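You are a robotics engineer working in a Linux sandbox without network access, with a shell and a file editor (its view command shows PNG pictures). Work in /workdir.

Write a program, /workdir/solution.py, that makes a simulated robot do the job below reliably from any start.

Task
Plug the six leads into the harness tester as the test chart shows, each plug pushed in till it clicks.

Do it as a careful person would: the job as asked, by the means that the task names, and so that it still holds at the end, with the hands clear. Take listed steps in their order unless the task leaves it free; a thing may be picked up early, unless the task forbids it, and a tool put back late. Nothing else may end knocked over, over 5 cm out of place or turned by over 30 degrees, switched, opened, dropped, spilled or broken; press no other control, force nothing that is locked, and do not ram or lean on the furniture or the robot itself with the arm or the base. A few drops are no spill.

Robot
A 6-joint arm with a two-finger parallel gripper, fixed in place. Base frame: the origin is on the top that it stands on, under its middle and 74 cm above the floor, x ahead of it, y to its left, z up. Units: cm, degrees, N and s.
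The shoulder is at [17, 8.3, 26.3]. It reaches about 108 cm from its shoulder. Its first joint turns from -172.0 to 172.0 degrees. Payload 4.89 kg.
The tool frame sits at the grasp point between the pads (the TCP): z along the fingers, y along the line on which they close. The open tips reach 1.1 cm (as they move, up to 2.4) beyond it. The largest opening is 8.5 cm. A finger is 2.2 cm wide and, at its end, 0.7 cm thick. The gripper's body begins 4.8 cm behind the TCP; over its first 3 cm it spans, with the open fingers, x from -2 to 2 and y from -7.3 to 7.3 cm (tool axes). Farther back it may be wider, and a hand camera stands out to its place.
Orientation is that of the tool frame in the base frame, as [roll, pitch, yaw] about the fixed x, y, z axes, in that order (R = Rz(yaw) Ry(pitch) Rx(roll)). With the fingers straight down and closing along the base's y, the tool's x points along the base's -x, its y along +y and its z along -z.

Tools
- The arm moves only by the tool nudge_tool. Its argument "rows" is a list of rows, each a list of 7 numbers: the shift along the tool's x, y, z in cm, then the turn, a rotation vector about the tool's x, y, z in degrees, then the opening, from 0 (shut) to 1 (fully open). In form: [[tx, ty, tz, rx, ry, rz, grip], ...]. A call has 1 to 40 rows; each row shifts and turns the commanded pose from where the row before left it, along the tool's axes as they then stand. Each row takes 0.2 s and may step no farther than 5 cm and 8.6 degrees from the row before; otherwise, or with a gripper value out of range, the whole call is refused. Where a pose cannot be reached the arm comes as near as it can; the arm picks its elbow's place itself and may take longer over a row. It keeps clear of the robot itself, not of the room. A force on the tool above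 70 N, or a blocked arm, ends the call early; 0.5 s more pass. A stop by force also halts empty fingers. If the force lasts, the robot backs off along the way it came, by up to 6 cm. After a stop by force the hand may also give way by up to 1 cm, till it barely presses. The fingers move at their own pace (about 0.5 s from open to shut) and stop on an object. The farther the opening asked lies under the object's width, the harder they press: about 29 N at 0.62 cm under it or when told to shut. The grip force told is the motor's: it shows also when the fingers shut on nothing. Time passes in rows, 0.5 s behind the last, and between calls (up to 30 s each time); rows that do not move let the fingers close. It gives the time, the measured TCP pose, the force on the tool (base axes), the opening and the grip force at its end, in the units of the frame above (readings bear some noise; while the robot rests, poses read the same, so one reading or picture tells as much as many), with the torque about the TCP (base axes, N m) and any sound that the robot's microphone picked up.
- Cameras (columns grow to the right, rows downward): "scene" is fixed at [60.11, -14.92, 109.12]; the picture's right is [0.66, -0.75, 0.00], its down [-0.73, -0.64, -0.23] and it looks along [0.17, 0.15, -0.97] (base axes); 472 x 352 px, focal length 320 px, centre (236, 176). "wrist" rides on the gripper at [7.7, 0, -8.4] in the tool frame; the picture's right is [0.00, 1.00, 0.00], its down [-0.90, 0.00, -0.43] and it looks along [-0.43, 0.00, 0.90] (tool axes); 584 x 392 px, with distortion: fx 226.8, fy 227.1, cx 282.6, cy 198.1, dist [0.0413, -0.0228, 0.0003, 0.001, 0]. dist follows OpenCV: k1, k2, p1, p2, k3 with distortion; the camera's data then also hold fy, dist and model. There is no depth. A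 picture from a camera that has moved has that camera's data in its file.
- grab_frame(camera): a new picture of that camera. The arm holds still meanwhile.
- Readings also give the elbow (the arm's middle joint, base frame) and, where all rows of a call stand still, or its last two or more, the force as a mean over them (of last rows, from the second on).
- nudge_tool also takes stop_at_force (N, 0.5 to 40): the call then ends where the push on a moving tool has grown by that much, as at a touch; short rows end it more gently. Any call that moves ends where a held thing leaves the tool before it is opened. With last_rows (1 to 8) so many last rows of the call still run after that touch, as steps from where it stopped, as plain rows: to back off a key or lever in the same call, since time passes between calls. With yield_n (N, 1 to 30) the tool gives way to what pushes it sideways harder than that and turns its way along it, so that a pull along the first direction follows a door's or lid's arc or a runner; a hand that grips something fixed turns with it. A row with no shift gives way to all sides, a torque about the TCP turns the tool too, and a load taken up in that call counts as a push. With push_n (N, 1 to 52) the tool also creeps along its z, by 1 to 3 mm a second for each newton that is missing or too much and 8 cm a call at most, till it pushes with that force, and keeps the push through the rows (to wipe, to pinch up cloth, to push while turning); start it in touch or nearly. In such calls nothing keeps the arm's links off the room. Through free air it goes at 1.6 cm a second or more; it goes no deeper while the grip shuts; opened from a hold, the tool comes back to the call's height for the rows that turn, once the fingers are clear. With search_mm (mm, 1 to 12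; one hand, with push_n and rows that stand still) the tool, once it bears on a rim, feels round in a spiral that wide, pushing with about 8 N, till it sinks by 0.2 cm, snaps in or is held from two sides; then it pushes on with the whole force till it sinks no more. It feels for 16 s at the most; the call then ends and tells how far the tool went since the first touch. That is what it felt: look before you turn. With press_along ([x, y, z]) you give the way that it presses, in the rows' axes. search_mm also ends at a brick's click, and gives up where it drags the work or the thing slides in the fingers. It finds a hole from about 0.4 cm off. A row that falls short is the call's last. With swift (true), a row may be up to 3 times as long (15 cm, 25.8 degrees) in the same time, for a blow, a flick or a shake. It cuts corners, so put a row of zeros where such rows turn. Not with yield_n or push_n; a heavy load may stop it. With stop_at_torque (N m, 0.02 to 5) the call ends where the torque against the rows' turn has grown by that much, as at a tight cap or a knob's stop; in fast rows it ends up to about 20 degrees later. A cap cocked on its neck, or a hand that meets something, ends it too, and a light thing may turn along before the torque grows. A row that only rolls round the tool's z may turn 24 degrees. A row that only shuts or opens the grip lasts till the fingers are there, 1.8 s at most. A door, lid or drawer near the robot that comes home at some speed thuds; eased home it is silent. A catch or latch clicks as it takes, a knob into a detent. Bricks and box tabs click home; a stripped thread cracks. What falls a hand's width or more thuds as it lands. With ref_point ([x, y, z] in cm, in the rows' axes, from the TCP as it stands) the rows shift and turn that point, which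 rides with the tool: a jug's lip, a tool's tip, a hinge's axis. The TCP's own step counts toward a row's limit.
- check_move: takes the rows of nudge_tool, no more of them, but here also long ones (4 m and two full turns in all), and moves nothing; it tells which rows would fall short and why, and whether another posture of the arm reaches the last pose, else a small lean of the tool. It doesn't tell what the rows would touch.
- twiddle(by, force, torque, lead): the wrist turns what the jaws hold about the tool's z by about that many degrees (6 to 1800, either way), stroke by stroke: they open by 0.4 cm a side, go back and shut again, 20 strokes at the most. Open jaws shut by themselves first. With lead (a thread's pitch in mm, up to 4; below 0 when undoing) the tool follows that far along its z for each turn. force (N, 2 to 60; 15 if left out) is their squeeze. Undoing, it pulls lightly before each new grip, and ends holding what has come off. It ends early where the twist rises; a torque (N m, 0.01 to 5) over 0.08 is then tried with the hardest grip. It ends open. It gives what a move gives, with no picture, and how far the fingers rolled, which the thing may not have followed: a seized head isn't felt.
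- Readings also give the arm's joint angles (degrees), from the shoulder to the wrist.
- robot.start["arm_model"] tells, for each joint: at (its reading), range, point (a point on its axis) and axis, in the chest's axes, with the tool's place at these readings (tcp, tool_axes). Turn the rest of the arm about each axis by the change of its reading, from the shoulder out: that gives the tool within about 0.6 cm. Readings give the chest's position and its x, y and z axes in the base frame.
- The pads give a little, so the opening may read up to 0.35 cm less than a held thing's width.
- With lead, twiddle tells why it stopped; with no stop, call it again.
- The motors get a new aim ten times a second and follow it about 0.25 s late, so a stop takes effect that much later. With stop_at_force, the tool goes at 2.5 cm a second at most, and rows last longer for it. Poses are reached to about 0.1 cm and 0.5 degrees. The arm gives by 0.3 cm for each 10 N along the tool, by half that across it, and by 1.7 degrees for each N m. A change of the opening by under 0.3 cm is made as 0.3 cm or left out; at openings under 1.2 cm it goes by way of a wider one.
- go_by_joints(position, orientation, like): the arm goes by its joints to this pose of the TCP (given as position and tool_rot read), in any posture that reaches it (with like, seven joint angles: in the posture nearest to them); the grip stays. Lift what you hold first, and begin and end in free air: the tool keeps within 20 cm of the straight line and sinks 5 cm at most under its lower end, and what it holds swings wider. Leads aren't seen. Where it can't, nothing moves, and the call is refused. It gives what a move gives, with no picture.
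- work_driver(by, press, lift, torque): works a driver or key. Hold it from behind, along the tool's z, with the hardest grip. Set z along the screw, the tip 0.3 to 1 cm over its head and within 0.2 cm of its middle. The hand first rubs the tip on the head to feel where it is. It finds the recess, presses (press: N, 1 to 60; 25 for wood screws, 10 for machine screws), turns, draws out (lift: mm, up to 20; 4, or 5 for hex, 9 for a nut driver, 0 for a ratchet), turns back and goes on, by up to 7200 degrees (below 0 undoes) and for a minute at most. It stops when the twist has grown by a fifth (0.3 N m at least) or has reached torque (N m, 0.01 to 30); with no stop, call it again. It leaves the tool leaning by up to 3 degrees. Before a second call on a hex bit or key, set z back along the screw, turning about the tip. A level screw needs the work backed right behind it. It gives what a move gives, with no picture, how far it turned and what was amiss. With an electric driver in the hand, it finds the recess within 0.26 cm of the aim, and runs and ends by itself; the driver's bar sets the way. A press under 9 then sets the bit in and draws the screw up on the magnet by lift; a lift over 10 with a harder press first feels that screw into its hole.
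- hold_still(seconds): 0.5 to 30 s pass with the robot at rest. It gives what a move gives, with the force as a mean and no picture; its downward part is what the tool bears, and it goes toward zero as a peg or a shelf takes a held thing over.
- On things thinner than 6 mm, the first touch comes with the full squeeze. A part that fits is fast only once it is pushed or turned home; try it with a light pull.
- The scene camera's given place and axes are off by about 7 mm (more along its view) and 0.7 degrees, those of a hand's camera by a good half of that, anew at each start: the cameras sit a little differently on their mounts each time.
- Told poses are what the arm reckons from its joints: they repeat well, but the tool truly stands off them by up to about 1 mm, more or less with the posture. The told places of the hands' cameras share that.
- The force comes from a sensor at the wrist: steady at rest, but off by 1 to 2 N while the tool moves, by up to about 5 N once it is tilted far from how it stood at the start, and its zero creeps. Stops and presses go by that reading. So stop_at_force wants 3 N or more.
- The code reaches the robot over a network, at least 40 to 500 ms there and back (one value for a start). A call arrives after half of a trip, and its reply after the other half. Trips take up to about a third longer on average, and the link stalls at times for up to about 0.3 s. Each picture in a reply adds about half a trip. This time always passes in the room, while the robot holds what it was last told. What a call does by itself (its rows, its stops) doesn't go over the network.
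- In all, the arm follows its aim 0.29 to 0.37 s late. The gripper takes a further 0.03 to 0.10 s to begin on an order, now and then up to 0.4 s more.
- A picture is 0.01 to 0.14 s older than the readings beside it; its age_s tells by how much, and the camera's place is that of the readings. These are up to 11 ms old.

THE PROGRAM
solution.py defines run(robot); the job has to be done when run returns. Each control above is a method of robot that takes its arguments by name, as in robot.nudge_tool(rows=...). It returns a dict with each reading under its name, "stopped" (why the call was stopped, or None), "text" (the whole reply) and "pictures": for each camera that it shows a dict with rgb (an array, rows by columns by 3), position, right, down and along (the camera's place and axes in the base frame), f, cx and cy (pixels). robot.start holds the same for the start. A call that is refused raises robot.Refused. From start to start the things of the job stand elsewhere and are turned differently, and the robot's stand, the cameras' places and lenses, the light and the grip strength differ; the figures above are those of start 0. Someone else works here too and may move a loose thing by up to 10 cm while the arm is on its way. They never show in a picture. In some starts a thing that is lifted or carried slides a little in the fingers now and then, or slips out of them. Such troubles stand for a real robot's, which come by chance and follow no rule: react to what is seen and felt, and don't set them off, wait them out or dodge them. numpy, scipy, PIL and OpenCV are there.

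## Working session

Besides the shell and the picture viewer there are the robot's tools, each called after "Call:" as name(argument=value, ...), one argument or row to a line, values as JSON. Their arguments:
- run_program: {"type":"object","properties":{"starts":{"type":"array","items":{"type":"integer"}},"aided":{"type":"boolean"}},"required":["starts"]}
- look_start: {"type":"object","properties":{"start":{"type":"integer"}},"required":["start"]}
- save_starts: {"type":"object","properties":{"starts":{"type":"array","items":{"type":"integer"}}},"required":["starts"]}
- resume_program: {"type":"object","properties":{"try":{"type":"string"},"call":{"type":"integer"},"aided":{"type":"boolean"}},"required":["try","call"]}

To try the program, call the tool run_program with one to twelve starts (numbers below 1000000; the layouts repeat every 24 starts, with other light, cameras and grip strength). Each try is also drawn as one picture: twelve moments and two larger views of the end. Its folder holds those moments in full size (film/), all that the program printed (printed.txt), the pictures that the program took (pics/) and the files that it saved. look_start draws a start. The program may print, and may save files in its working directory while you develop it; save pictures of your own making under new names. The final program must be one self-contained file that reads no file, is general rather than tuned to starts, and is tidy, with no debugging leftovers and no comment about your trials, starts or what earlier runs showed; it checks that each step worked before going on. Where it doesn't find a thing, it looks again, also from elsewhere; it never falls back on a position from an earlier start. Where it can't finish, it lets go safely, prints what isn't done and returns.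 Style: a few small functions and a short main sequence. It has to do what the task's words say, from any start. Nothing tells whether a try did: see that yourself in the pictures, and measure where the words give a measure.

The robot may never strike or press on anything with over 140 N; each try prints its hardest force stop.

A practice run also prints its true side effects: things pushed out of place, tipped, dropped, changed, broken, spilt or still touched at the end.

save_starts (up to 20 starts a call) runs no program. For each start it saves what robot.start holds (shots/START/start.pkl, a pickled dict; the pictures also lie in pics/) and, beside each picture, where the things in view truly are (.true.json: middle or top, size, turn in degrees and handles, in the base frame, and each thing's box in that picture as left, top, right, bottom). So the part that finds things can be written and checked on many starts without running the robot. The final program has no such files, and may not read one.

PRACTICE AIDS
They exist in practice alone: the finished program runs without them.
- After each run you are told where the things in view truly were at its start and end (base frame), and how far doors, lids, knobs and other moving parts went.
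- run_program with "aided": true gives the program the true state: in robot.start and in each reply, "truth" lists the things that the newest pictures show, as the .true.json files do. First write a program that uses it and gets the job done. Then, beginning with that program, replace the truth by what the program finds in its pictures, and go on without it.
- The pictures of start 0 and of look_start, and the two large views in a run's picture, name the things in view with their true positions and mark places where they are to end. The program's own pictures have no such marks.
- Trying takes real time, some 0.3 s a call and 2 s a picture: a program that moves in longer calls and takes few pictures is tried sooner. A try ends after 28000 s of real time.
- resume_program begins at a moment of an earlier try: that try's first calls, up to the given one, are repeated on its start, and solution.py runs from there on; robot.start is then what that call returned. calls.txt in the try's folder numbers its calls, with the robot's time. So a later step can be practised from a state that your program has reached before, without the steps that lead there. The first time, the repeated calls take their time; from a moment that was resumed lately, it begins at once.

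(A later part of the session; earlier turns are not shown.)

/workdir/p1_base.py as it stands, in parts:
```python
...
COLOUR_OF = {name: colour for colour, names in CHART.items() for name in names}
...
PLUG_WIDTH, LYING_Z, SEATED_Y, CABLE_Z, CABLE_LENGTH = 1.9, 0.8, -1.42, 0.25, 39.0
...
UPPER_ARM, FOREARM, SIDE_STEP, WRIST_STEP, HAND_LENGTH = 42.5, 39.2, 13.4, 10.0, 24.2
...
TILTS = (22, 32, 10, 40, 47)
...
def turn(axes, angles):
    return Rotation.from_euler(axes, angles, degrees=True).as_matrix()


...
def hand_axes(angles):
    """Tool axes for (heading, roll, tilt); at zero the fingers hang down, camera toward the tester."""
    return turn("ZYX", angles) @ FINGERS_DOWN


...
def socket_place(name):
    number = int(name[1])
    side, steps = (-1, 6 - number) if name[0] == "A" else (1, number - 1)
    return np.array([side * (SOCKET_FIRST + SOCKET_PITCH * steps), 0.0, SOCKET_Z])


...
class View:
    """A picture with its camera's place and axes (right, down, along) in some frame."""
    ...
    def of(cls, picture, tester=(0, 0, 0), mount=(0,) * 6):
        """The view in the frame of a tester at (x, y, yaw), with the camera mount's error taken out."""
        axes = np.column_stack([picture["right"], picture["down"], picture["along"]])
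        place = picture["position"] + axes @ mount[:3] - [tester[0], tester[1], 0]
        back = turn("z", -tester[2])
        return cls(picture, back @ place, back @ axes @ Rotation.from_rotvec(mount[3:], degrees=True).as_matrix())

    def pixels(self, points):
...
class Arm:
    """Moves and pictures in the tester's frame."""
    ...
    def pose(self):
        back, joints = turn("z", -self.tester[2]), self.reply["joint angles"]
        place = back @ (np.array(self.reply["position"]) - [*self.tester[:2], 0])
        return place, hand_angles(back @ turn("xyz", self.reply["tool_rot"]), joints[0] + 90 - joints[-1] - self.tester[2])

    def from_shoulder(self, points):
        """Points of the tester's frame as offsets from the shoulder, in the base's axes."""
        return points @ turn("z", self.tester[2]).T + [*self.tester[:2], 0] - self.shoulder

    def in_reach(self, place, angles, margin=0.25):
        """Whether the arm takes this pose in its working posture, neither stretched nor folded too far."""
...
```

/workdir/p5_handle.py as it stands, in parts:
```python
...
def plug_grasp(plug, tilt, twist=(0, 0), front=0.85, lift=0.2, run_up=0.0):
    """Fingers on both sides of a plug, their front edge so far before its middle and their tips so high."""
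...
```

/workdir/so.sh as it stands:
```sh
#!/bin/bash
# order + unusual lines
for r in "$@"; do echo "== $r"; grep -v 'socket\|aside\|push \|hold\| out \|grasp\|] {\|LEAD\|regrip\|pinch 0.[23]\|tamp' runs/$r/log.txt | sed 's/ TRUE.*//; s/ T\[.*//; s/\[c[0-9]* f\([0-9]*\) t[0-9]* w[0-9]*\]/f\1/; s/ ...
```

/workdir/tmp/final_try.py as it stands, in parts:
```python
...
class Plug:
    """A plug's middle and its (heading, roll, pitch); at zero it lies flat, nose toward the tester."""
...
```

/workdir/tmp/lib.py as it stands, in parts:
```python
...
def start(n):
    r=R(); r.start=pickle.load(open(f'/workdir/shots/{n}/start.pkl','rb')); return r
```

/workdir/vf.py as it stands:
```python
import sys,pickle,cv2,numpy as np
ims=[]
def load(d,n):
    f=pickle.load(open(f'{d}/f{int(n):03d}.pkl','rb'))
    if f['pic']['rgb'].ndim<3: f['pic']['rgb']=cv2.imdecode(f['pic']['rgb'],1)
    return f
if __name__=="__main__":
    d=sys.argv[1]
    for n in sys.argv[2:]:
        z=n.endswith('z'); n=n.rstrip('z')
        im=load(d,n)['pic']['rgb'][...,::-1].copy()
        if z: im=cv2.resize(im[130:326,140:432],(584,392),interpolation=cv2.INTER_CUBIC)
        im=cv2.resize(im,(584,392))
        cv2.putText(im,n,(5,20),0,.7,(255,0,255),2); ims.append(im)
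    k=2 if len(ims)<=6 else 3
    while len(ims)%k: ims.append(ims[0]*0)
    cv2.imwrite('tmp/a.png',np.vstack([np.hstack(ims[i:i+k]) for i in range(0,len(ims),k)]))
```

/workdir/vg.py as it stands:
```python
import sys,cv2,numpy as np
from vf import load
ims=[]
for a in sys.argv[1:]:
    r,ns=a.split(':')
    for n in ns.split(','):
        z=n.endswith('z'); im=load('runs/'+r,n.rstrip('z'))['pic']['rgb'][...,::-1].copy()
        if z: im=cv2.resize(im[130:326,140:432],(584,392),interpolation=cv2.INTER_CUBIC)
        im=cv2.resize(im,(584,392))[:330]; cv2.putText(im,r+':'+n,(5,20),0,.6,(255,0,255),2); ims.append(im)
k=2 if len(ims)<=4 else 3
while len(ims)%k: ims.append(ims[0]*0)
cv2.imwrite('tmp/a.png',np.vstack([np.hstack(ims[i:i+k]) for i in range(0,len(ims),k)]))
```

View /workdir/tmp/a.png

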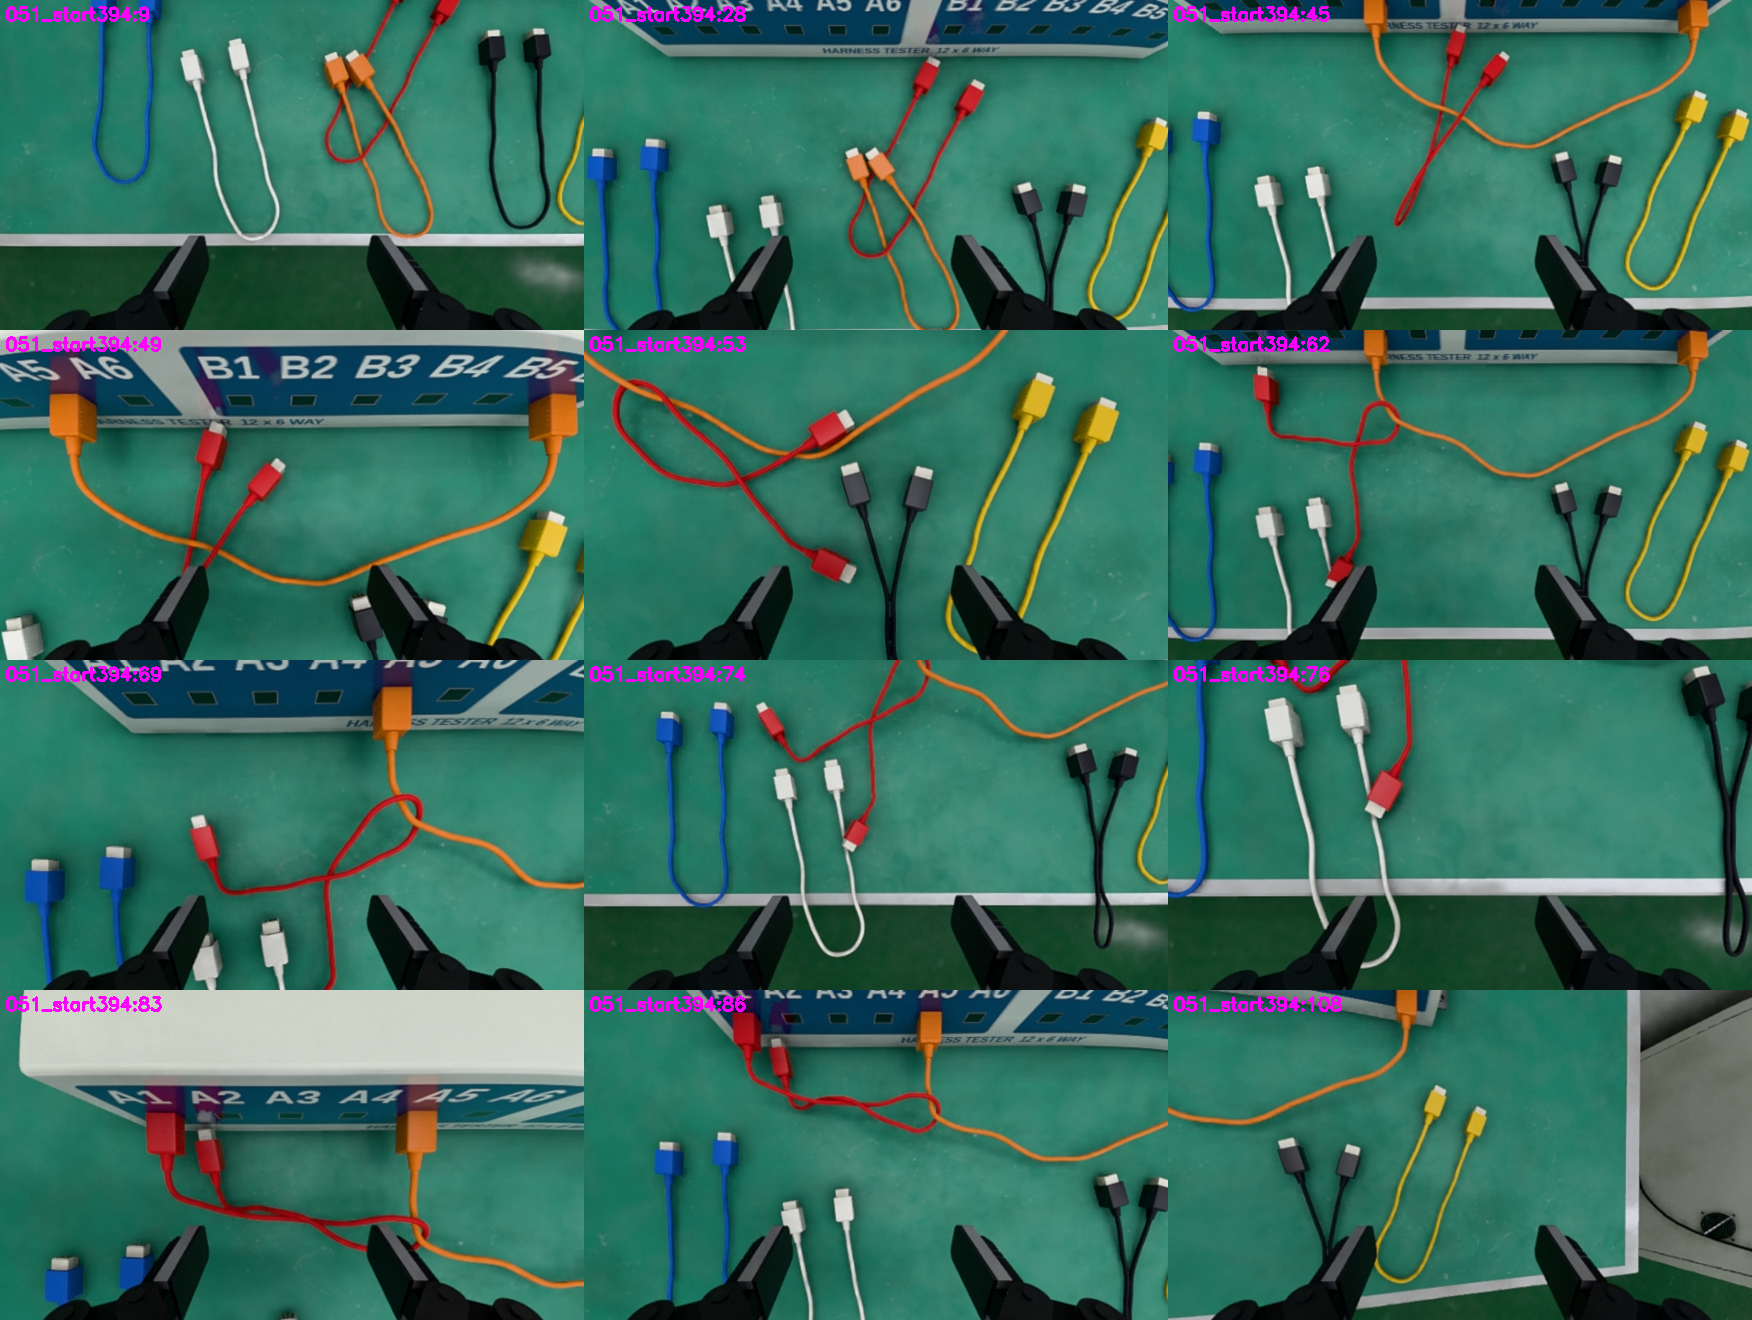

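```bash
cd /workdir && W=120 ./so.sh 051_start392 | grep -v pinch | head -120
```

```text
== 051_start392
f12 ORDER red0.0<bla ora1.4<whi bla3.5<red whi2.0 blu0.0 yel0.0
f15 red A1 [ 6.1 -6.86] [4.5] 0.85 0.22
f20 red B2 [ 8.23 -8.53] [-57] 0.85 0.9
f22 pull black nose 0.56 0.39 [black] [ 11.2 -10.3 2.6] [-75] lift 0.3 by [ 6.9 -3.2]
f25 red B2 [ 8.16 -8.56] [-62.1] 0.85 0.24
f32 ORDER ora0.0<whi bla1.1(drag [ 2 -20]) whi2.0 blu0.0 yel0.0
f32 hook end False p[-12.27 -34.38 2.54] a[-39.4 0.1 -11.9] F[ 0.6 0.8 -0.1]
f37 ORDER bla0.0 whi0.0 ora1.6<whi blu0.0 yel0.0
f49 black A6 [ -7.27 -14.26 1.44] [-18.9 0 -9 ] 0.48 2.79
f51 pull orange nose 0.33 0.09 [orange, orange] [ -8.4 -18.2 2.7] [-12 0 40] lift 0.3 by [4.2 1.2]
f54 black A6 [ -1.46 -13.97 1.51] [-48.8 16.1 -8 ] 0.8 0.29
f59 black B3 [ 8.86 -24.81] [-95.8] 0.81 0.0
f66 ORDER whi0.0 ora1.2<whi blu0.0 yel0.0
f69 white B5 [-15.5 -18.56] [-6.5] 0.91 0.43
f85 pull white 3.53 1.07 [] [-10.5 -9.4 2.5] [-149 0 5] lift 0.7 by [ 6 -17.1]
f85 !white lead was not gripped alone
f99 white A4 [ -3.3 -31.26] [124.6] 0.49 1.79
f101 pull white 1.08 0.25 [] [ 2.9 -27 2.7] [-59 0 25] lift 0.7 by [-0.9 4.1]
f104 white A4 [ -6.31 -24.32] [101] 0.89 0.48
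f111 ORDER ora0.0 blu0.0 yel0.0
f123 orange B6 [ -1.74 -10.38] [15.8] 0.49 2.09
f125 pull orange 1.49 0.3 [] [ 0.1 -17 2.7] [20 0 25] lift 0.7 by [11.1 -2.4]
f125 pull stopped p[ 1.44 -17.12 3.36] a[14.1 0.4 25.3] F[0 1.4 0.7]
f137 orange B6 [ -0.23 -10.28] [7.9] 0.58 1.01
f137 landed p[-0.94 -6.17 3.51] a[ 8.4 0.5 32 ] F[ 0.9 -2.8 0.9]
f137 !fingers came down on something
f153 orange B6 [ -0.17 -10.11] [9.9] 0.61 0.88
f155 [heard: pop]
f157 stopped: stopped in row 19: the held thing left the tool; the commanded pose is now the measured one
f157 caught p[-0.54 -7.18 6.4 ] a[10.2 -0.4 21.9] F[0.9 0.2 0.4]
f157 failed the orange slipped from the fingers
f157 !orange slipped from the fingers
f171 orange B6 [-1.35 -6.62] [15.4] 0.85 0.4
f178 orange A5 [-13.35 -5.15] [71.9] 0.81 1.31
f180 pull orange 2.97 1.02 [] [-8.8 -6.7 2.7] [51 0 25] lift 0.7 by [ 4.2 -3.1]
f180 pull stopped p[-7.88 -7.4 3.45] a[54.2 0.1 25.1] F[-0.1 1.4 0.4]
f184 orange A5 [-11.84 -4.31] [62.3] 0.73 1.34
f187 !another lead is between the fingers with the orange plug
f193 orange A5 [-11.9 -4 0.8] [61.7] 0.73 1.14
f193 stopped: stopped in row 3: the arm was blocked (forearm on something outside); the commanded pose is now the measur
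f193 landed p[-6.32 -7.35 7.77] a[61.9 0.2 46.9] F[0.8 0.6 0.9]
f193 !fingers came down on something
f199 orange A5 [-11.9 -4.01] [61.6] 0.73 1.38
f201 stopped: stopped in row 11: the arm was blocked (forearm on something outside); the commanded pose is now the measu
f201 landed p[-9.82 -7.06 5.46] a[47.8 0.1 47.4] F[0.9 1.1 1 ]
f201 !fingers came down on something
f207 orange A5 [-11.91 -4.03] [61.7] 0.73 1.4
f209 stopped: stopped in row 3: the arm was blocked (forearm on something outside); the commanded pose is now the measur
f209 landed p[-6.31 -7.47 8.02] a[62 0.2 47.4] F[0.1 0.4 1 ]
f209 !fingers came down on something
f215 orange A5 [-11.9 -3.99] [61.6] 0.72 1.77
f217 stopped: stopped in row 11: the arm was blocked (forearm on something outside); the commanded pose is now the measu
f217 landed p[-9.71 -6.87 5.47] a[47.7 0.4 47.2] F[0.8 0.5 1 ]
f217 !fingers came down on something
f223 orange A5 [-11.91 -4.03] [61.8] 0.73 1.78
f225 stopped: stopped in row 3: the arm was blocked (forearm on something outside); the commanded pose is now the measur
f225 landed p[-6.25 -7.39 7.92] a[61.8 0.1 47 ] F[0.6 0.1 0.4]
f225 !fingers came down on something
f231 orange A5 [-11.9 -4.01] [61.7] 0.72 2.01
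f233 stopped: stopped in row 11: the arm was blocked (forearm on something outside); the commanded pose is now the measu
f233 landed p[-9.65 -7.02 5.38] a[48 0.1 47.2] F[1.3 0.3 0.3]
f233 !fingers came down on something
f239 orange A5 [-11.91 -4.02] [61.7] 0.73 2.06
f241 stopped: stopped in row 2: the arm was blocked (forearm on something outside); the commanded pose is now the measur
f241 landed p[-6.14 -7.15 7.99] a[61.8 -0.2 47.2] F[0.8 0.1 0.2]
f241 !fingers came down on something
f247 orange A5 [-11.9 -4.01] [61.6] 0.72 2.29
f249 stopped: stopped in row 11: the arm was blocked (forearm on something outside); the commanded pose is now the measu
f249 landed p[-9.77 -6.94 5.42] a[48 -0.2 47.1] F[0.8 0.3 0.2]
f249 !fingers came down on something
f255 orange A5 [-11.92 -4] [61.7] 0.73 2.33
f255 stopped: stopped in row 3: the arm was blocked (forearm on something outside); the commanded pose is now the measur
f255 landed p[-6.26 -7.33 7.95] a[61.8 0.2 47.1] F[ 1.4 -0 -0.1]
f255 !fingers came down on something
f261 orange A5 [-11.92 -4.01] [61.5] 0.73 2.59
f263 pull orange 2.93 1.03 [] [-8.5 -5.7 2.7] [65 0 25] lift 0.7 by [ 11 -14.8]
f263 pull stopped p[ -3.43 -12.65 3.38] a[82.5 -0.5 25.3] F[1.7 1.6 0.1]
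f268 ORDER bla0.0 blu0.0 yel0.0
f271 black A6 [-5.5 -6.09 1.14] [ 46.2 0 -10.7] 0.89 0.39
f272 lay down [ 8.8 -20 0.8] [46] -30
f275 black A6 [ 12.82 -23.7 1.19] [151.8 -0 26.3] 0.76 None
f277 pull black 0.88 0.09 [] [ 14.3 -21.3 2.5] [-36 0 5] lift 4.0 by [-16.6 -3.6]
f280 black A6 [ -3.08 -23.53 1.22] [ 93.1 -15.1 19.9] 0.88 0.05
f280 stopped: stopped in row 3: the arm was blocked (forearm on something outside); the commanded pose is now the measur
f280 !black is not between the fingers
f285 black A6 [ -3.01 -23.8 1.22] [99.8 -0 21.8] 0.84 0.02
f285 stopped: stopped in row 3: the arm was blocked (forearm on something outside); the commanded pose is now the measur
f287 lay down [ -0.9 -20.9 0.8] [89] 0
f290 black A6 [ -1.45 -22.26 1 ] [ 91.2 -17.6 -0.1] 0.92 0.05
f293 failed the did not enter A6
f293 lay down [ -1.5 -22.2 1 ] [ 86 -18 -0] 0
f293 !did not enter A6
f298 black A6 [ -1.55 -22.47 0.95] [ 93 -18.2 0.4] 0.91 0.05
f306 ORDER blu0.0 yel0.0
f309 blue B1 [-33.31 5.09] [17.2] 0.89 None
f311 pull blue 0.66 0.21 [] [-30.1 -4.2 2.7] [17 0 25] lift 0.7 by [ 8.3 -18.4]
f314 blue B1 [-24.64 -13.4] [17.8] 0.89 0.07
f319 blue A2 [-21.51 -17.06] [80.2] 0.89 0.01
f326 ORDER yel0.0
f329 yellow A3 [ 29.35 -17.05] [11.3] 0.9 0.12
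f334 yellow B4 [ 10.27 -21.69] [-93.8] 0.89 0.02
f362 ORDER ora0.0
f371 orange A5 [-10.45 -9.2] [74.9] 0.69 1.99
f373 pull orange 3.05 0.8 [] [ 7.5 -16.1 2.5] [88 0 5] lift 0.7 by [5.5 1.1]
f376 orange A5 [ -6.32 -10.66] [69.6] 0.64 1.44
f379 !another lead is between the fingers with the orange plug
f390 orange A5 [ -7.23 -10.42] [72.6] 0.63 1.77
f392 pull orange 2.79 0.58 [] [ 10.6 -17.2 2.5] [94 0 5] lift 0.7 by [ 4.9 -9.4]
f392 pull stopped p[ 13.95 -23.45 3.09] a[93.9 0.1 4.7] F[ 0.7 3 -0.8]
f404 orange A5 [ -2.79 -11.1 1.3 ] [41 -0 10.4] 0.75 2.28
f406 pull orange nose 1.65 0.72 [] [-3.6 -9.6 3.6] [27 0 22] lift 0.3 by [-7.7 1.2]
f417 orange A5 [-8.37 -9.84] [60.6] 0.69 1.95
f417 [heard: pop]
f418 !another lead is between the fingers with the orange plug
f420 [heard: pop]
f436 orange A5 [ -8.4 -10.19] [67.3] 0.61 1.72
f437 !another lead is between the fingers with the orange plug
f451 orange A5 [ -8.42 -10.24] [68.1] 0.57 2.33
f453 pull orange 1.59 0.56 [] [ 9 -18.4 2.5] [89 0 5] lift 0.7 by [ 6.5 -10.7]
```

```bash
cd /workdir && grep -c "was blocked" runs/0[3-5]*/log.txt | grep -v ':0'; grep -h "was blocked" runs/0*/log.txt | sed 's/.*blocked//' | sort | uniq -c; W=120 ./so.sh 051_start392 | grep -v pinch | tail -n +121; python vg.py 051_start392:9,10,29,35,46,66,82,99,120,176,191,278
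```

```text
runs/031_start14/log.txt:1
runs/048_start368/log.txt:2
runs/051_start392/log.txt:11
      1  (arm near the robot's body); the commanded pose is now the measured one
     13  (forearm on something outside); the commanded pose is now the measured one
f453 pull stopped p[ 12.17 -23.33 3.19] a[89 -0.5 5.1] F[ 1.1 2.6 -0.8]
f456 orange A5 [-3.83 -9.94] [37.1] 0.85 1.58
f456 !fingers ran into something
f461 orange A5 [ -3.9 -10.58] [41.6] 0.84 1.29
f461 !fingers ran into something
f466 orange A5 [ -4.12 -10.53] [43.3] 0.84 0.92
f473 ORDER whi0.0 bla0.4
f476 white A4 [-3.68 -2.17 1.12] [170.9 0 11.3] 0.68 None
f478 pull white 3.52 0.68 [] [-4.1 -6.5 3.5] [-168 0 5] lift 4.0 by [ 2.4 -5.3]
f481 white A4 [-1.87 -7.19 1.42] [ -0.9 0 -17.9] 0.94 0.48
f482 !another lead is between the fingers with the white plug
f487 white A4 [-1.85 -7.06 1.41] [-12.8 0 -16.9] 0.93 0.37
f489 CAPPED [A4, A6]
```

View /workdir/runs/051_start392/film.png

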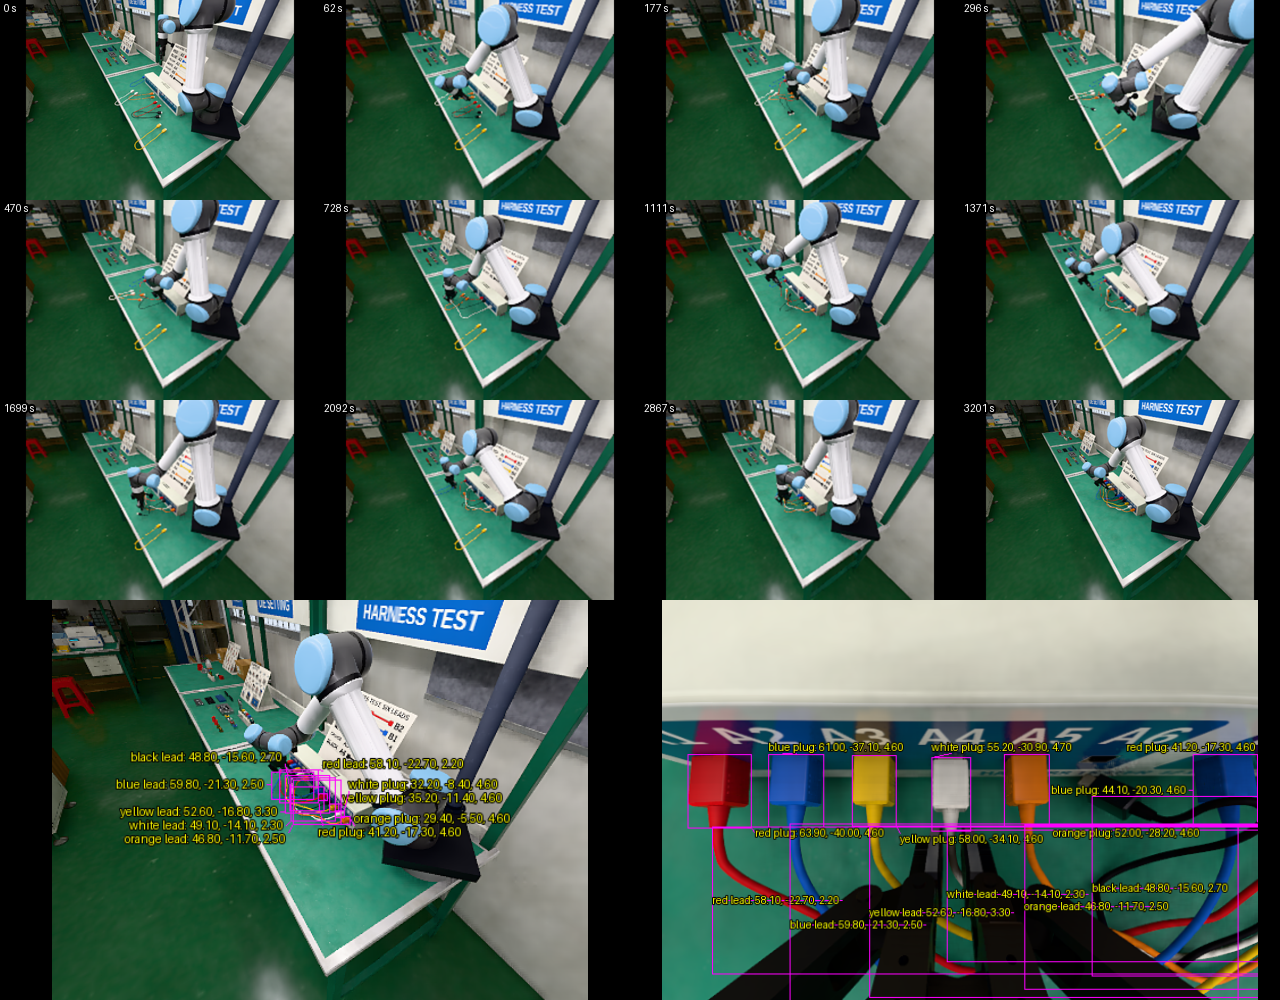

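View /workdir/tmp/a.png

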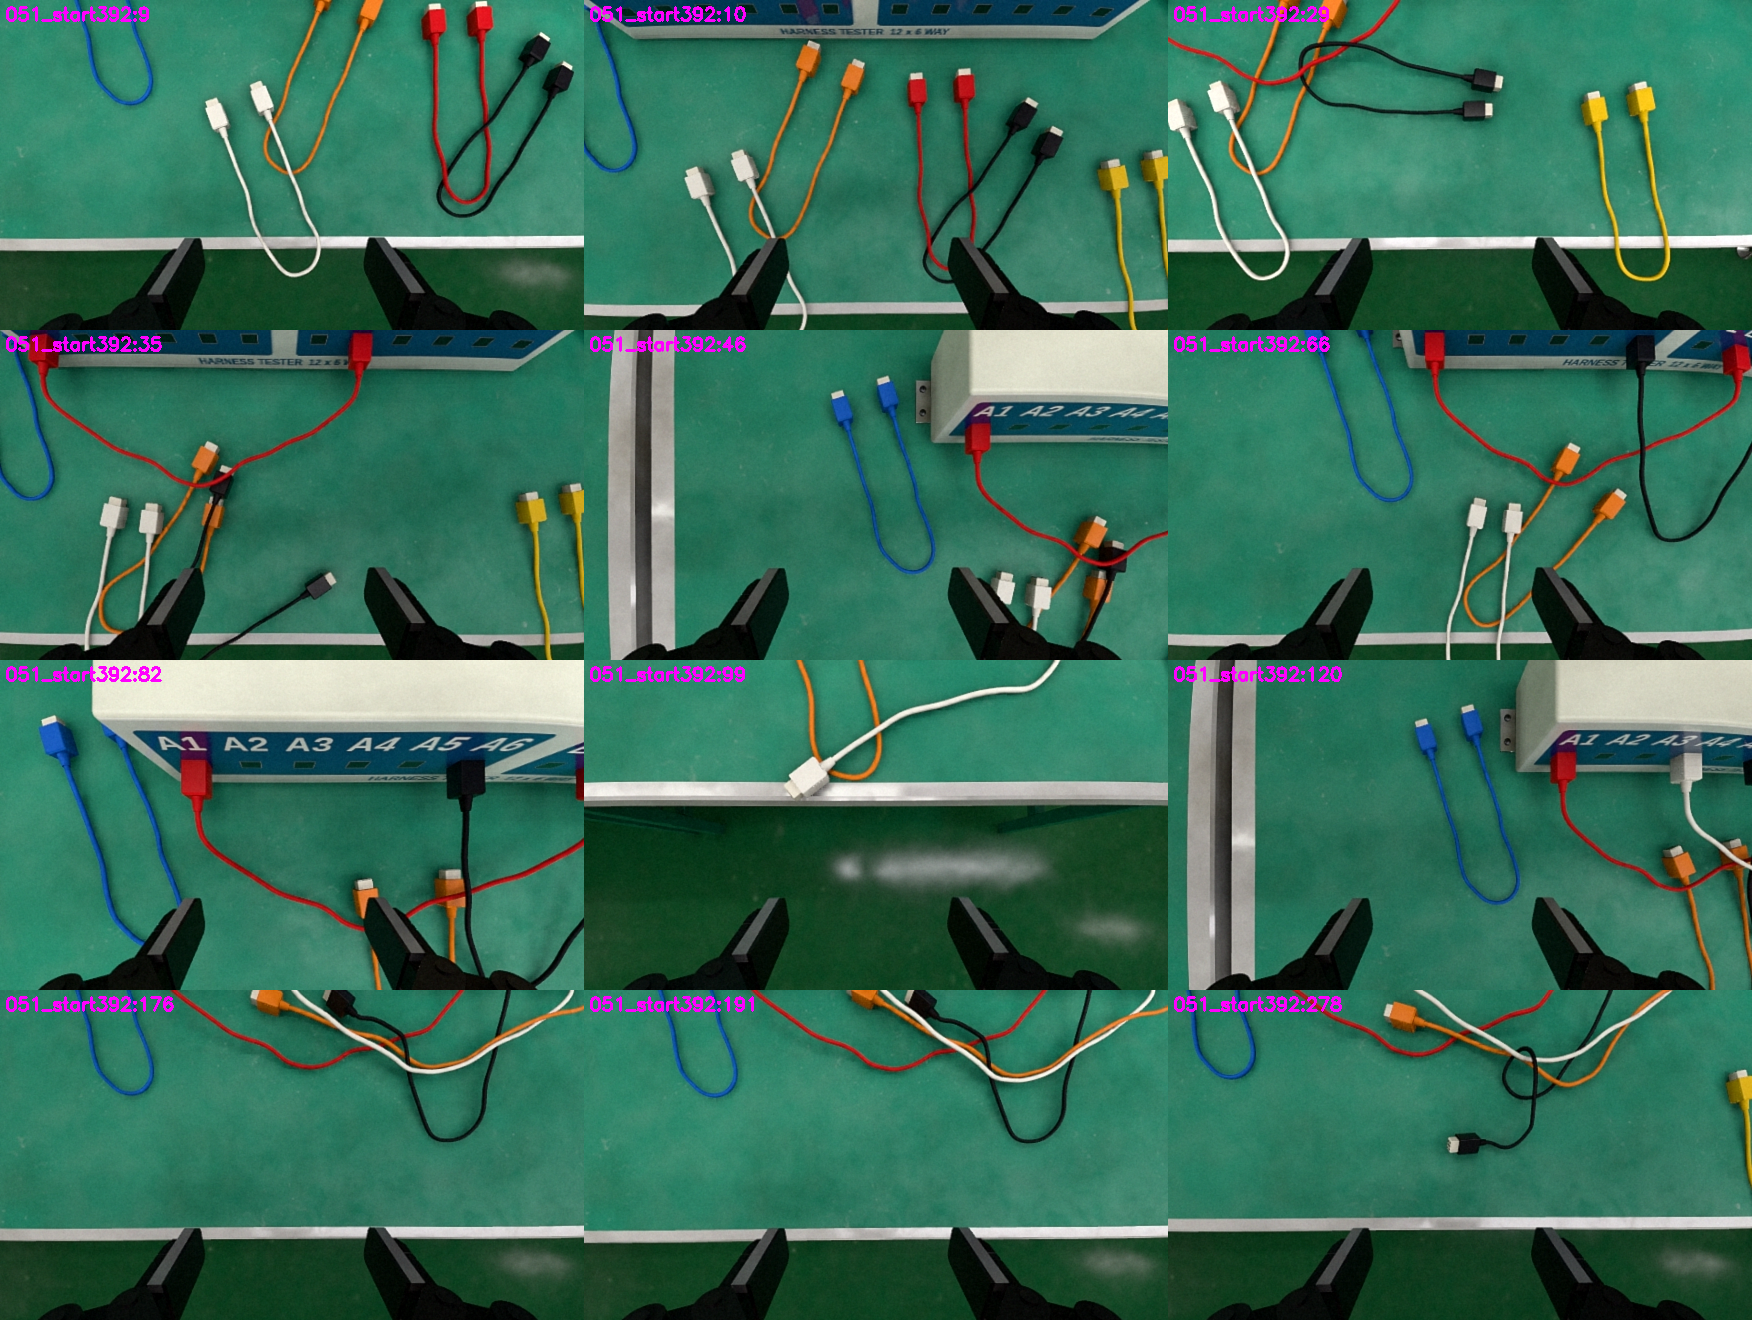

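```bash
cd /workdir && cat tmp/lib.py; grep -A1 -B2 "was blocked" runs/048_start368/log.txt | cut -c1-220; sed -n 1,5p runs/051_start392/calls.txt; ls runs/051_start392 | grep -v '^f[0-9]' ; python - <<'EOF'
import pickle,numpy as np
s=pickle.load(open('/workdir/shots/8/start.pkl','rb'))
print(s['arm_model']); print(s['elbow'], s['joint angles'])
print(pickle.load(open('/workdir/runs/051_start392/calib.pkl','rb'))[:2])
EOF
grep -A2 -B1 "was blocked" runs/051_start392/log.txt | grep -v socket | cut -c1-200 | tail -12; cat shots/8/pics/*scene.true.json | python -c "
import json,sys
for t in json.load(sys.stdin): 
    if 'plug' not in t['name'] and 'lead' not in t['name']: print(t)"
```

```text
import sys,pickle,glob,time,numpy as np
exec(''.join(open(f'/workdir/{f}.py').read() for f in ('p1_base','p2_tester','p3_see','p4_bench','p5_handle')))
np.set_printoptions(suppress=True,linewidth=200)
def log(*a): pass
class R: pass
TESTERS=pickle.load(open('/workdir/tmp/testers.pkl','rb'))
SHOTS=sorted(int(d.split('/')[-1]) for d in glob.glob('/workdir/shots/*'))
def start(n):
    r=R(); r.start=pickle.load(open(f'/workdir/shots/{n}/start.pkl','rb')); return r
[c146 f47 t326 w378] push B6 (0, 0, 0) [ 0.01  0.93 -0.04] 1.87 ['snap'] True [-0.  0.  0.]
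[c154 f50 t337 w388] plug orange A5 [-10.35  -3.95   0.8 ] [60.  0.  0.] 0.84 0.19 TRUE d[ 0.01 -0.12  0.1 ] yaw 60 tilt 87 z [0.0, 1.8]
[c157 f50 t343 w390]   stopped: stopped in row 11: the arm was blocked (forearm on something outside); the commanded pose is now the measured one
[c157 f50 t347 w390] TROUBLE the fingers came down on something
[c163 f52 t357 w394] socket A5 None TRUE d[-2.64 -2.65 -3.75] yaw 60 tilt 87 z [0.0, 1.8]
[c169 f55 t364 w400] plug orange A5 [-10.38  -3.95   0.8 ] [60.1  0.   0. ] 0.84 0.32 TRUE d[ 0.04 -0.12  0.1 ] yaw 60 tilt 87 z [0.0, 1.8]
[c176 f57 t383 w416]   stopped: stopped in row 4: the arm was blocked (forearm on something outside); the commanded pose is now the measured one
[c176 f57 t385 w416] TROUBLE the fingers came down on something
1 6.6 s nudge_tool
2 6.9 s grab_frame
3 7.7 s check_move
4 9.8 s nudge_tool
5 10.1 s grab_frame
calib.pkl
calls.txt
film
film.png
log.txt
pics
printed.txt
solution.py
{'at': [-39.83, 12.18, 0.0, 91.14, 103.34, 89.99, -39.75], 'range': [[-170.0, 170.0], [-95.0, 112.0], [0.0, 0.0], [2.0, 164.0], [-66.0, 273.0], [-170.0, 170.0], [-175.0, 175.0]], 'point': [[6.0, 0.0, 0.0], [14.84, 10.6, 0.0], [14.84, 10.6, 0.0], [13.34, -5.21, 41.55], [42.63, -29.64, 32.52], [50.76, -19.89, 32.52], [58.45, -26.29, 22.52]], 'axis': [[0.0, 0.0, 1.0], [0.6405, 0.7679, 0.0], [0.0, 0.0, 0.0], [0.6405, 0.7679, 0.0], [-0.6405, -0.7679, 0.0], [-0.7679, 0.6405, -0.0004], [0.0004, -0.0001, -1.0]], 'slides': [False, False, False, False, False, False, False], 'tcp': [58.45, -26.3, 8.32], 'tool_axes': [[-1.0, 0.0015, -0.0004], [0.0015, 1.0, -0.0001], [0.0004, -0.0001, -1.0]]}
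[13.3, -5.29, 67.79] [-39.8, 12.2, 0.0, 91.1, 103.3, 90.0, -39.7]
(array([ 45.61226478, -23.62296917, 135.08247712]), array([-0.26121397,  0.16078344, -0.05931447,  0.4480446 ,  0.81178386,
        0.2658313 ]))
[c725 f255 t1551 w1416] landed p[-6.26 -7.33  7.95] a[61.8  0.2 47.1] F[ 1.4 -0.  -0.1] T[-0.04  0.15  0.  ] w2.76 [] [-10.   -5.    2.6]
[c725 f255 t1551 w1416] TROUBLE the fingers came down on something
--
[c812 f280 t1751 w1555] regrip [93. -1. 20.] 0.0
[c814 f280 t1753 w1557]   stopped: stopped in row 3: the arm was blocked (forearm on something outside); the commanded pose is now the measured one
[c815 f280 t1756 w1558] regrip [93. 13. 20.] 0.0
[c817 f280 t1759 w1559] TROUBLE the black plug is not between the fingers
--
[c833 f285 t1792 w1573] grasp [99.8  0.  43.8] 2.75 run-up 0 0.02 2.37 True
[c835 f285 t1793 w1574]   stopped: stopped in row 3: the arm was blocked (forearm on something outside); the commanded pose is now the measured one
[c836 f285 t1796 w1575] regrip [100.  14.  22.] 2.28
[c839 f285 t1800 w1577] regrip [100. -14.  22.] 2.37Traceback (most recent call last):
  File "<string>", line 4, in <module>
    if 'plug' not in t['name'] and 'lead' not in t['name']: print(t)
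                     ~^^^^^^^^
TypeError: string indices must be integers, not 'str'
```

```bash
cd /workdir && cat > tmp/t23.py <<'EOF'
exec(open('/workdir/tmp/lib.py').read())
def mk(run,layout):
    arm=Arm(start(layout)); arm.tester,arm.mount,arm.white,arm.hand=pickle.load(open(f'/workdir/runs/{run}/calib.pkl','rb')); return arm
def links(self, place, angles):
    axes = turn("z", self.tester[2]) @ hand_axes(angles)
    wrist = self.from_shoulder(place) - HAND_LENGTH * axes[:, 2]
    radius = np.hypot(*wrist[:2])
    swing = np.arctan2(wrist[1], wrist[0]) - np.arcsin(SIDE_STEP / radius)
    side = np.array([-np.sin(swing), np.cos(swing), 0.0])
    link = np.cross(axes[:, 2], side); link /= np.linalg.norm(link)
    end = wrist - SIDE_STEP * side - WRIST_STEP * link
    span=np.linalg.norm(end); u=end/span; a=(span**2+UPPER_ARM**2-FOREARM**2)/(2*span)
    n=np.cross(u,side); n*=np.sign(n[2])
    elbow=a*u+np.sqrt(UPPER_ARM**2-a*a)*n
    back=lambda p: turn('z',-self.tester[2])@(p+self.shoulder-[*self.tester[:2],0])
    return back(elbow),back(end),back(wrist-WRIST_STEP*link),back(wrist)
if __name__=='__main__':
    arm=mk('051_start392',8)
    print('shoulder',turn('z',-arm.tester[2])@(arm.shoulder-[*arm.tester[:2],0]))
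    for p,a in (([-6.32,-7.35,7.77],[61.9,.2,46.9]),([-9.82,-7.06,5.46],[47.8,.1,47.4]),([-6.14,-7.15,7.99],[61.8,-.2,47.2]),([-2,-23.5,3],[93,13,42]),([-2,-23.5,3],[93,0,42])):
        print(p,a,[x.round(1) for x in links(arm,np.array(p),np.array(a))])
    f=pickle.load(open('/workdir/runs/051_start392/f100.pkl','rb')); arm.reply=f['reply']; print(arm.pose(), links(arm,*arm.pose()))
    import json
    d=json.load(open(glob.glob('/workdir/shots/8/pics/*scene.true.json')[0]))
    for t in (d if isinstance(d,list) else d.get('things',d.values())):
        print(t) if 'plug' not in str(t)[:40] and 'lead' not in str(t)[:40] else 0
EOF
python tmp/t23.py | cut -c1-400
```

```text
shoulder [44.6668047 11.3479194 26.3      ]
[-6.32, -7.35, 7.77] [61.9, 0.2, 46.9] [array([17.3,  1.5, 57.3]), array([12.4, -0.3, 18.5]), array([ 16.9, -12.9,  18.5]), array([  9.3, -15.6,  24.3])]
[-9.82, -7.06, 5.46] [47.8, 0.1, 47.4] [array([15.8,  0.2, 55.5]), array([ 6.9, -3.3, 17.4]), array([ 11.8, -15.8,  17.4]), array([  3.4, -19. ,  21.8])]
[-6.14, -7.15, 7.99] [61.8, -0.2, 47.2] [array([17.5,  1.5, 57.4]), array([12.6, -0.2, 18.6]), array([ 17.1, -12.8,  18.6]), array([  9.5, -15.6,  24.4])]
[-2, -23.5, 3] [93, 13, 42] [array([14.9, -3.2, 52.9]), array([14.6, -3.4, 13.7]), array([ 20.5, -15.4,  13.7]), array([ 14. , -18.6,  20.5])]
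[-2, -23.5, 3] [93, 0, 42] [array([16.9, -5.4, 53.8]), array([14. , -7.1, 14.8]), array([ 20.9, -18.6,  14.8]), array([ 14.2, -22.7,  21. ])]
(array([ -2.23392625, -26.76130175,  15.12      ]), array([-0.14084901,  0.0909236 , 24.60003303])) (array([25.06725778, -2.01329801, 61.5645095 ]), array([ -1.77002543, -20.30855642,  39.61721469]), array([  5.7778743 , -31.38055759,  39.61721469]), array([ -2.22377335, -36.835365  ,  37.12348033]))
```

```bash
cd /workdir && python - <<'EOF'
import cv2,numpy as np,pickle,glob
f=pickle.load(open('runs/051_start392/f001.pkl','rb')); a=cv2.imdecode(f['pic']['rgb'],1)[...,::-1]
fs=sorted(glob.glob('runs/051_start392/film/*')); print(fs)
b=cv2.imread(fs[6]); c=cv2.imread(sorted(glob.glob('runs/051_start396/film/*'))[1]); d=cv2.imread(glob.glob('shots/0/pics/*scene.png')[0])
ims=[cv2.resize(x,(800,int(800*x.shape[0]/x.shape[1])),interpolation=cv2.INTER_CUBIC) for x in (a,b,c,d)]
H=600; ims=[np.pad(x[:H],((0,H-min(H,x.shape[0])),(0,0),(0,0))) for x in ims]
cv2.imwrite('tmp/a.png',np.vstack([np.hstack(ims[:2]),np.hstack(ims[2:])]))
EOF
```

```text
['runs/051_start392/film/00_0s.png', 'runs/051_start392/film/01_62s.png', 'runs/051_start392/film/02_177s.png', 'runs/051_start392/film/03_296s.png', 'runs/051_start392/film/04_470s.png', 'runs/051_start392/film/05_728s.png', 'runs/051_start392/film/06_1111s.png', 'runs/051_start392/film/07_1371s.png', 'runs/051_start392/film/08_1699s.png', 'runs/051_start392/film/09_2092s.png', 'runs/051_start392/film/10_2867s.png', 'runs/051_start392/film/11_3201s.png']
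```

View /workdir/tmp/a.png

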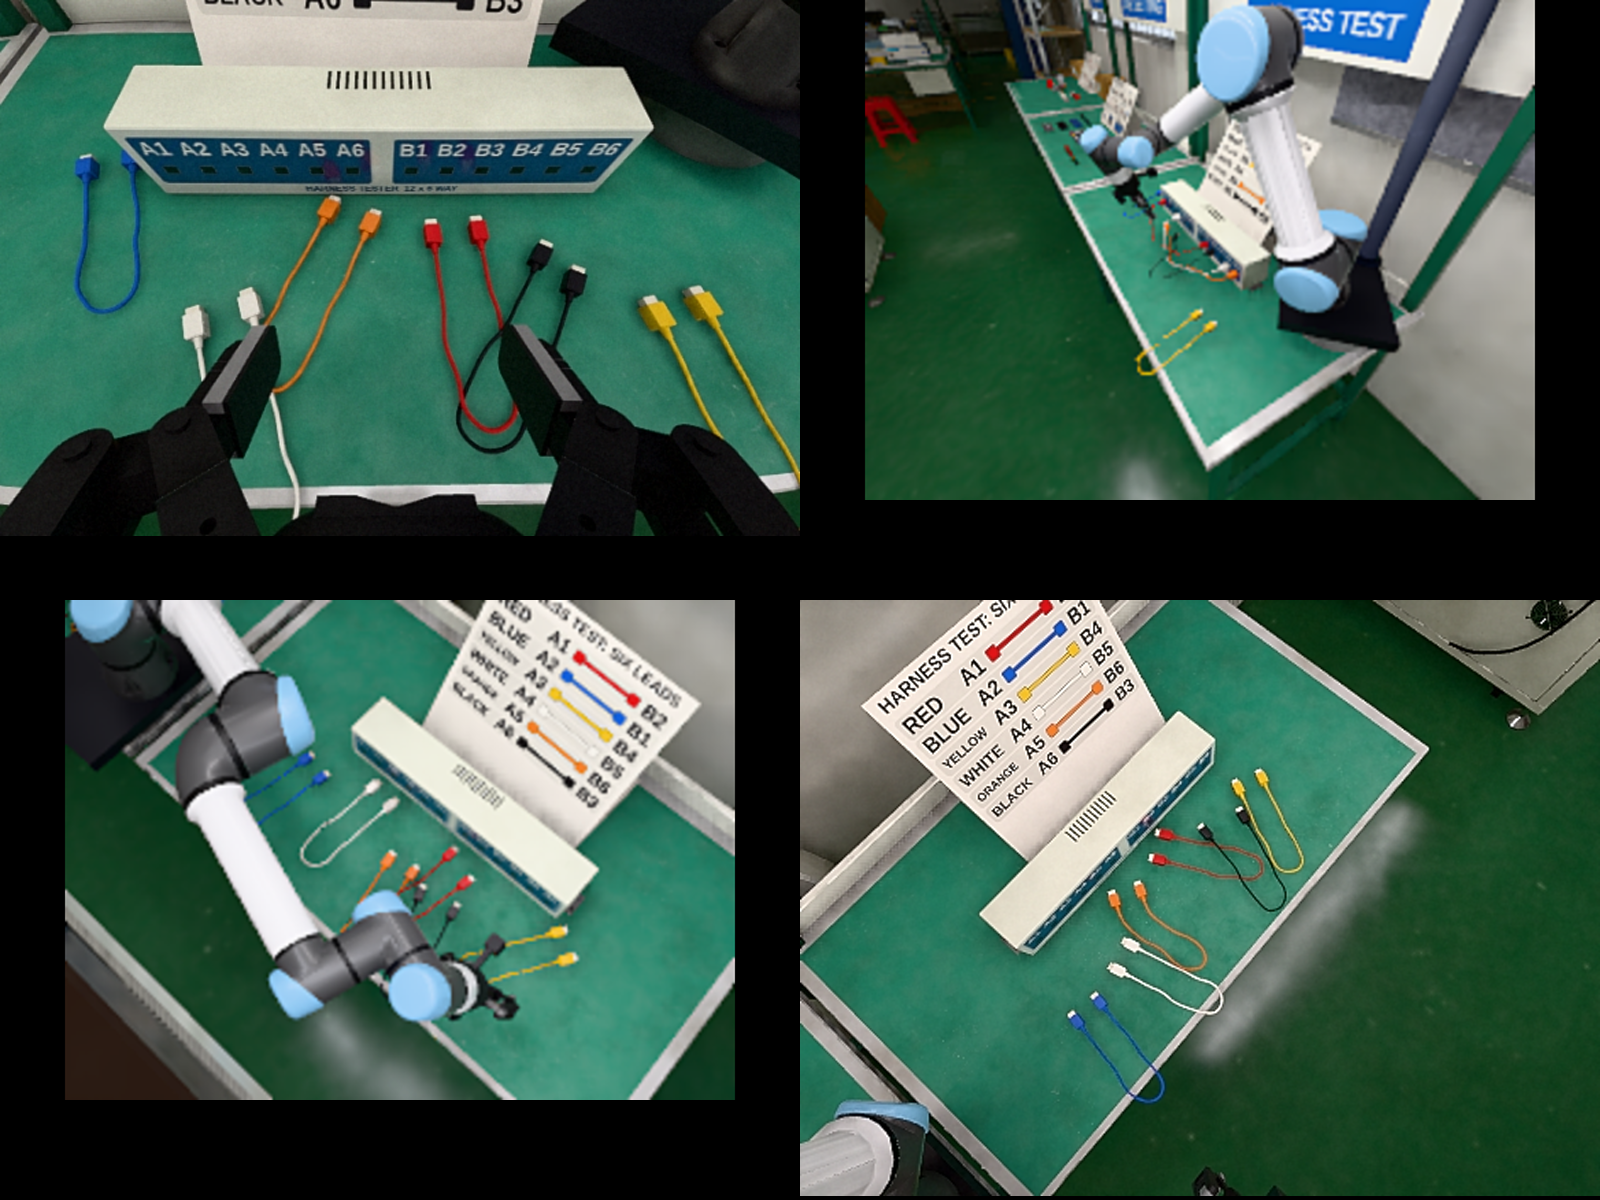

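```bash
cd /workdir && cat > tmp/t24.py <<'EOF'
exec(open('/workdir/tmp/t23.py').read().split("if __name__")[0])
s=start(0).start; v=View.of(s['pictures']['scene'],(76.08,19.445,0))
k=472/800
L=[((863-800)*k,(707-600)*k),((1027-800)*k,(861-600)*k)]; Rr=[((1165-800)*k,(718-600)*k),((1103-800)*k,0)]
def res(x):
    w,y0,sl=x[:3]; zs=x[3:]
    P=np.array([[sx*w,y0+sl*z,z] for sx,z in zip((-1,-1,1,1),zs)])
    return (v.pixels(P)-np.array(L+Rr)).ravel()
f=least_squares(res,[17,10,.2,45,10,10,30]); print(f.x.round(2),f.fun.round(1))
EOF
python tmp/t24.py
```

```text
[ 14.82 -18.58   0.52  59.62  34.62  34.94  52.03] [-0.4  0.4  0.5 -0.6 -0.   0.   0.  -0. ]
```

```bash
cd /workdir && cat >> tmp/t24.py <<'EOF'
arm=mk('051_start392',8); fr=pickle.load(open('/workdir/runs/051_start392/f001.pkl','rb')); v2=View.of(fr['pic'],arm.tester,arm.mount)
k2=584/800; E=np.array([(205,65),(195,0),(528,65),(532,0)])*k2
def res2(x):
    w,y0,sl=x[:3]
    P=np.array([[sx*w,y0+sl*z,z] for sx,z in zip((-1,-1,1,1),x[7:])])
    return np.r_[res(x[:7]),(v2.pixels(P)-E).ravel()]
f=least_squares(res2,[17,10,.2,45,10,10,30,10,20,10,20]); print(f.x.round(2),f.fun.round(1))
EOF
python tmp/t24.py
```

```text
[ 14.82 -18.58   0.52  59.62  34.62  34.94  52.03] [-0.4  0.4  0.5 -0.6 -0.   0.   0.  -0. ]
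[14.59  2.27  0.1  63.43 22.98 27.25 52.82 14.95 19.32 14.31 18.78] [  1.   -1.1   0.6  -0.7 -13.4   4.    1.1  -0.3  13.1  -5.2   3.2  -1.3   4.    1.6  17.6   6.8]
```

```bash
cd /workdir && cat > tmp/t25.py <<'EOF'
exec(open('/workdir/tmp/t23.py').read().split("if __name__")[0])
def dist(p,lo,hi): return np.linalg.norm(p-np.clip(p,lo,hi),axis=-1)
def clear(arm,p,a):
    el,end,w2,w=links(arm,np.array(p,float),np.array(a,float))
    side=(w2-end)/SIDE_STEP
    pts=np.array([end-3*side,w2,w]); fore=np.linspace(el,end,6)
    T=((-28,0,-50),(28,9,10.3)); C=((-21,9,0),(21,25,60))
    return np.r_[dist(pts,*T),dist(pts[0],*C),dist(fore,*C).min(),pts[:,2].min()]
for run,l in (('051_start392',8),('050_start379',19),('051_start396',12)):
    arm=mk(run,l); print(run, turn('z',-arm.tester[2])@(arm.shoulder-[*arm.tester[:2],0]))
    if l==8:
        for p,a in (([-6.32,-7.35,7.77],[61.9,.2,46.9]),([-9.82,-7.06,5.46],[47.8,.1,47.4]),([-2,-23.5,3],[93,0,42]),([-2,-23.5,3],[93,6,42])): print('blocked',clear(arm,p,a).round(1))
    m=[]
    for s in COLOUR_OF:
        for t in TILTS:
            g=plug_grasp(Plug('red',socket_place(s)+[0,SEATED_Y,0],np.zeros(3)),t)
            if arm.in_reach(*g.pose): m.append(clear(arm,*g.pose))
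    print('sockets',np.min(m,0).round(1))
    m=[]
    for r in sorted(glob.glob(f'/workdir/runs/{run}/f*.pkl')):
        arm.reply=pickle.load(open(r,'rb'))['reply']
        if arm.in_reach(*arm.pose()): m.append(clear(arm,*arm.pose()))
    print('pictures',np.min(m,0).round(1),np.percentile(m,3,axis=0).round(1))
EOF
python tmp/t25.py
```

```text
051_start392 [44.6668047 11.3479194 26.3      ]
blocked [ 8.2 15.2 21.   6.4  7.5 18.5]
blocked [ 7.2 17.3 22.2  9.5  8.8 17.4]
blocked [ 6.4 19.1 25.  13.6 14.4 14.8]
blocked [ 4.9 17.6 23.3 11.8 13.4 14.4]
sockets [15.5 21.  21.1  0.   0.  23. ]
pictures [ 8.  15.8 18.7  0.5  1.3 13.7] [16.2 23.  24.9  6.1  3.8 23.2]
050_start379 [-51.10074502   9.31804017  26.29      ]
sockets [24.7 20.9 21.1 22.9 11.8 23. ]
pictures [23.3 12.1 19.3 29.3 13.7 18.2] [29.4 20.8 23.5 30.1 15.9 21.3]
051_start396 [-70.08754458 -19.56623726  26.3       ]
sockets [30.3 21.1 21.1 31.7 28.6 23. ]
pictures [32.9 20.2 20.1 35.2 30.9 18.3] [36.4 23.7 24.  39.2 34.  22.3]
```

```bash
cd /workdir && python - <<'EOF'
import cv2,numpy as np,pickle,glob
ims=[]
for n in (8,22,0,12,19,14):
    s=pickle.load(open(f'shots/{n}/start.pkl','rb'))
    for c in ('scene',):
        x=s['pictures'][c]['rgb'][...,::-1]; x=cv2.resize(x,None,fx=1.4,fy=1.4,interpolation=cv2.INTER_CUBIC); 
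        x=np.pad(x[:500,:670],((0,max(0,500-x.shape[0])),(0,max(0,670-x.shape[1])),(0,0))); ims.append(x)
cv2.imwrite('tmp/a.png',np.vstack([np.hstack(ims[:3]),np.hstack(ims[3:])]))
EOF
```

```text
(no output)
```

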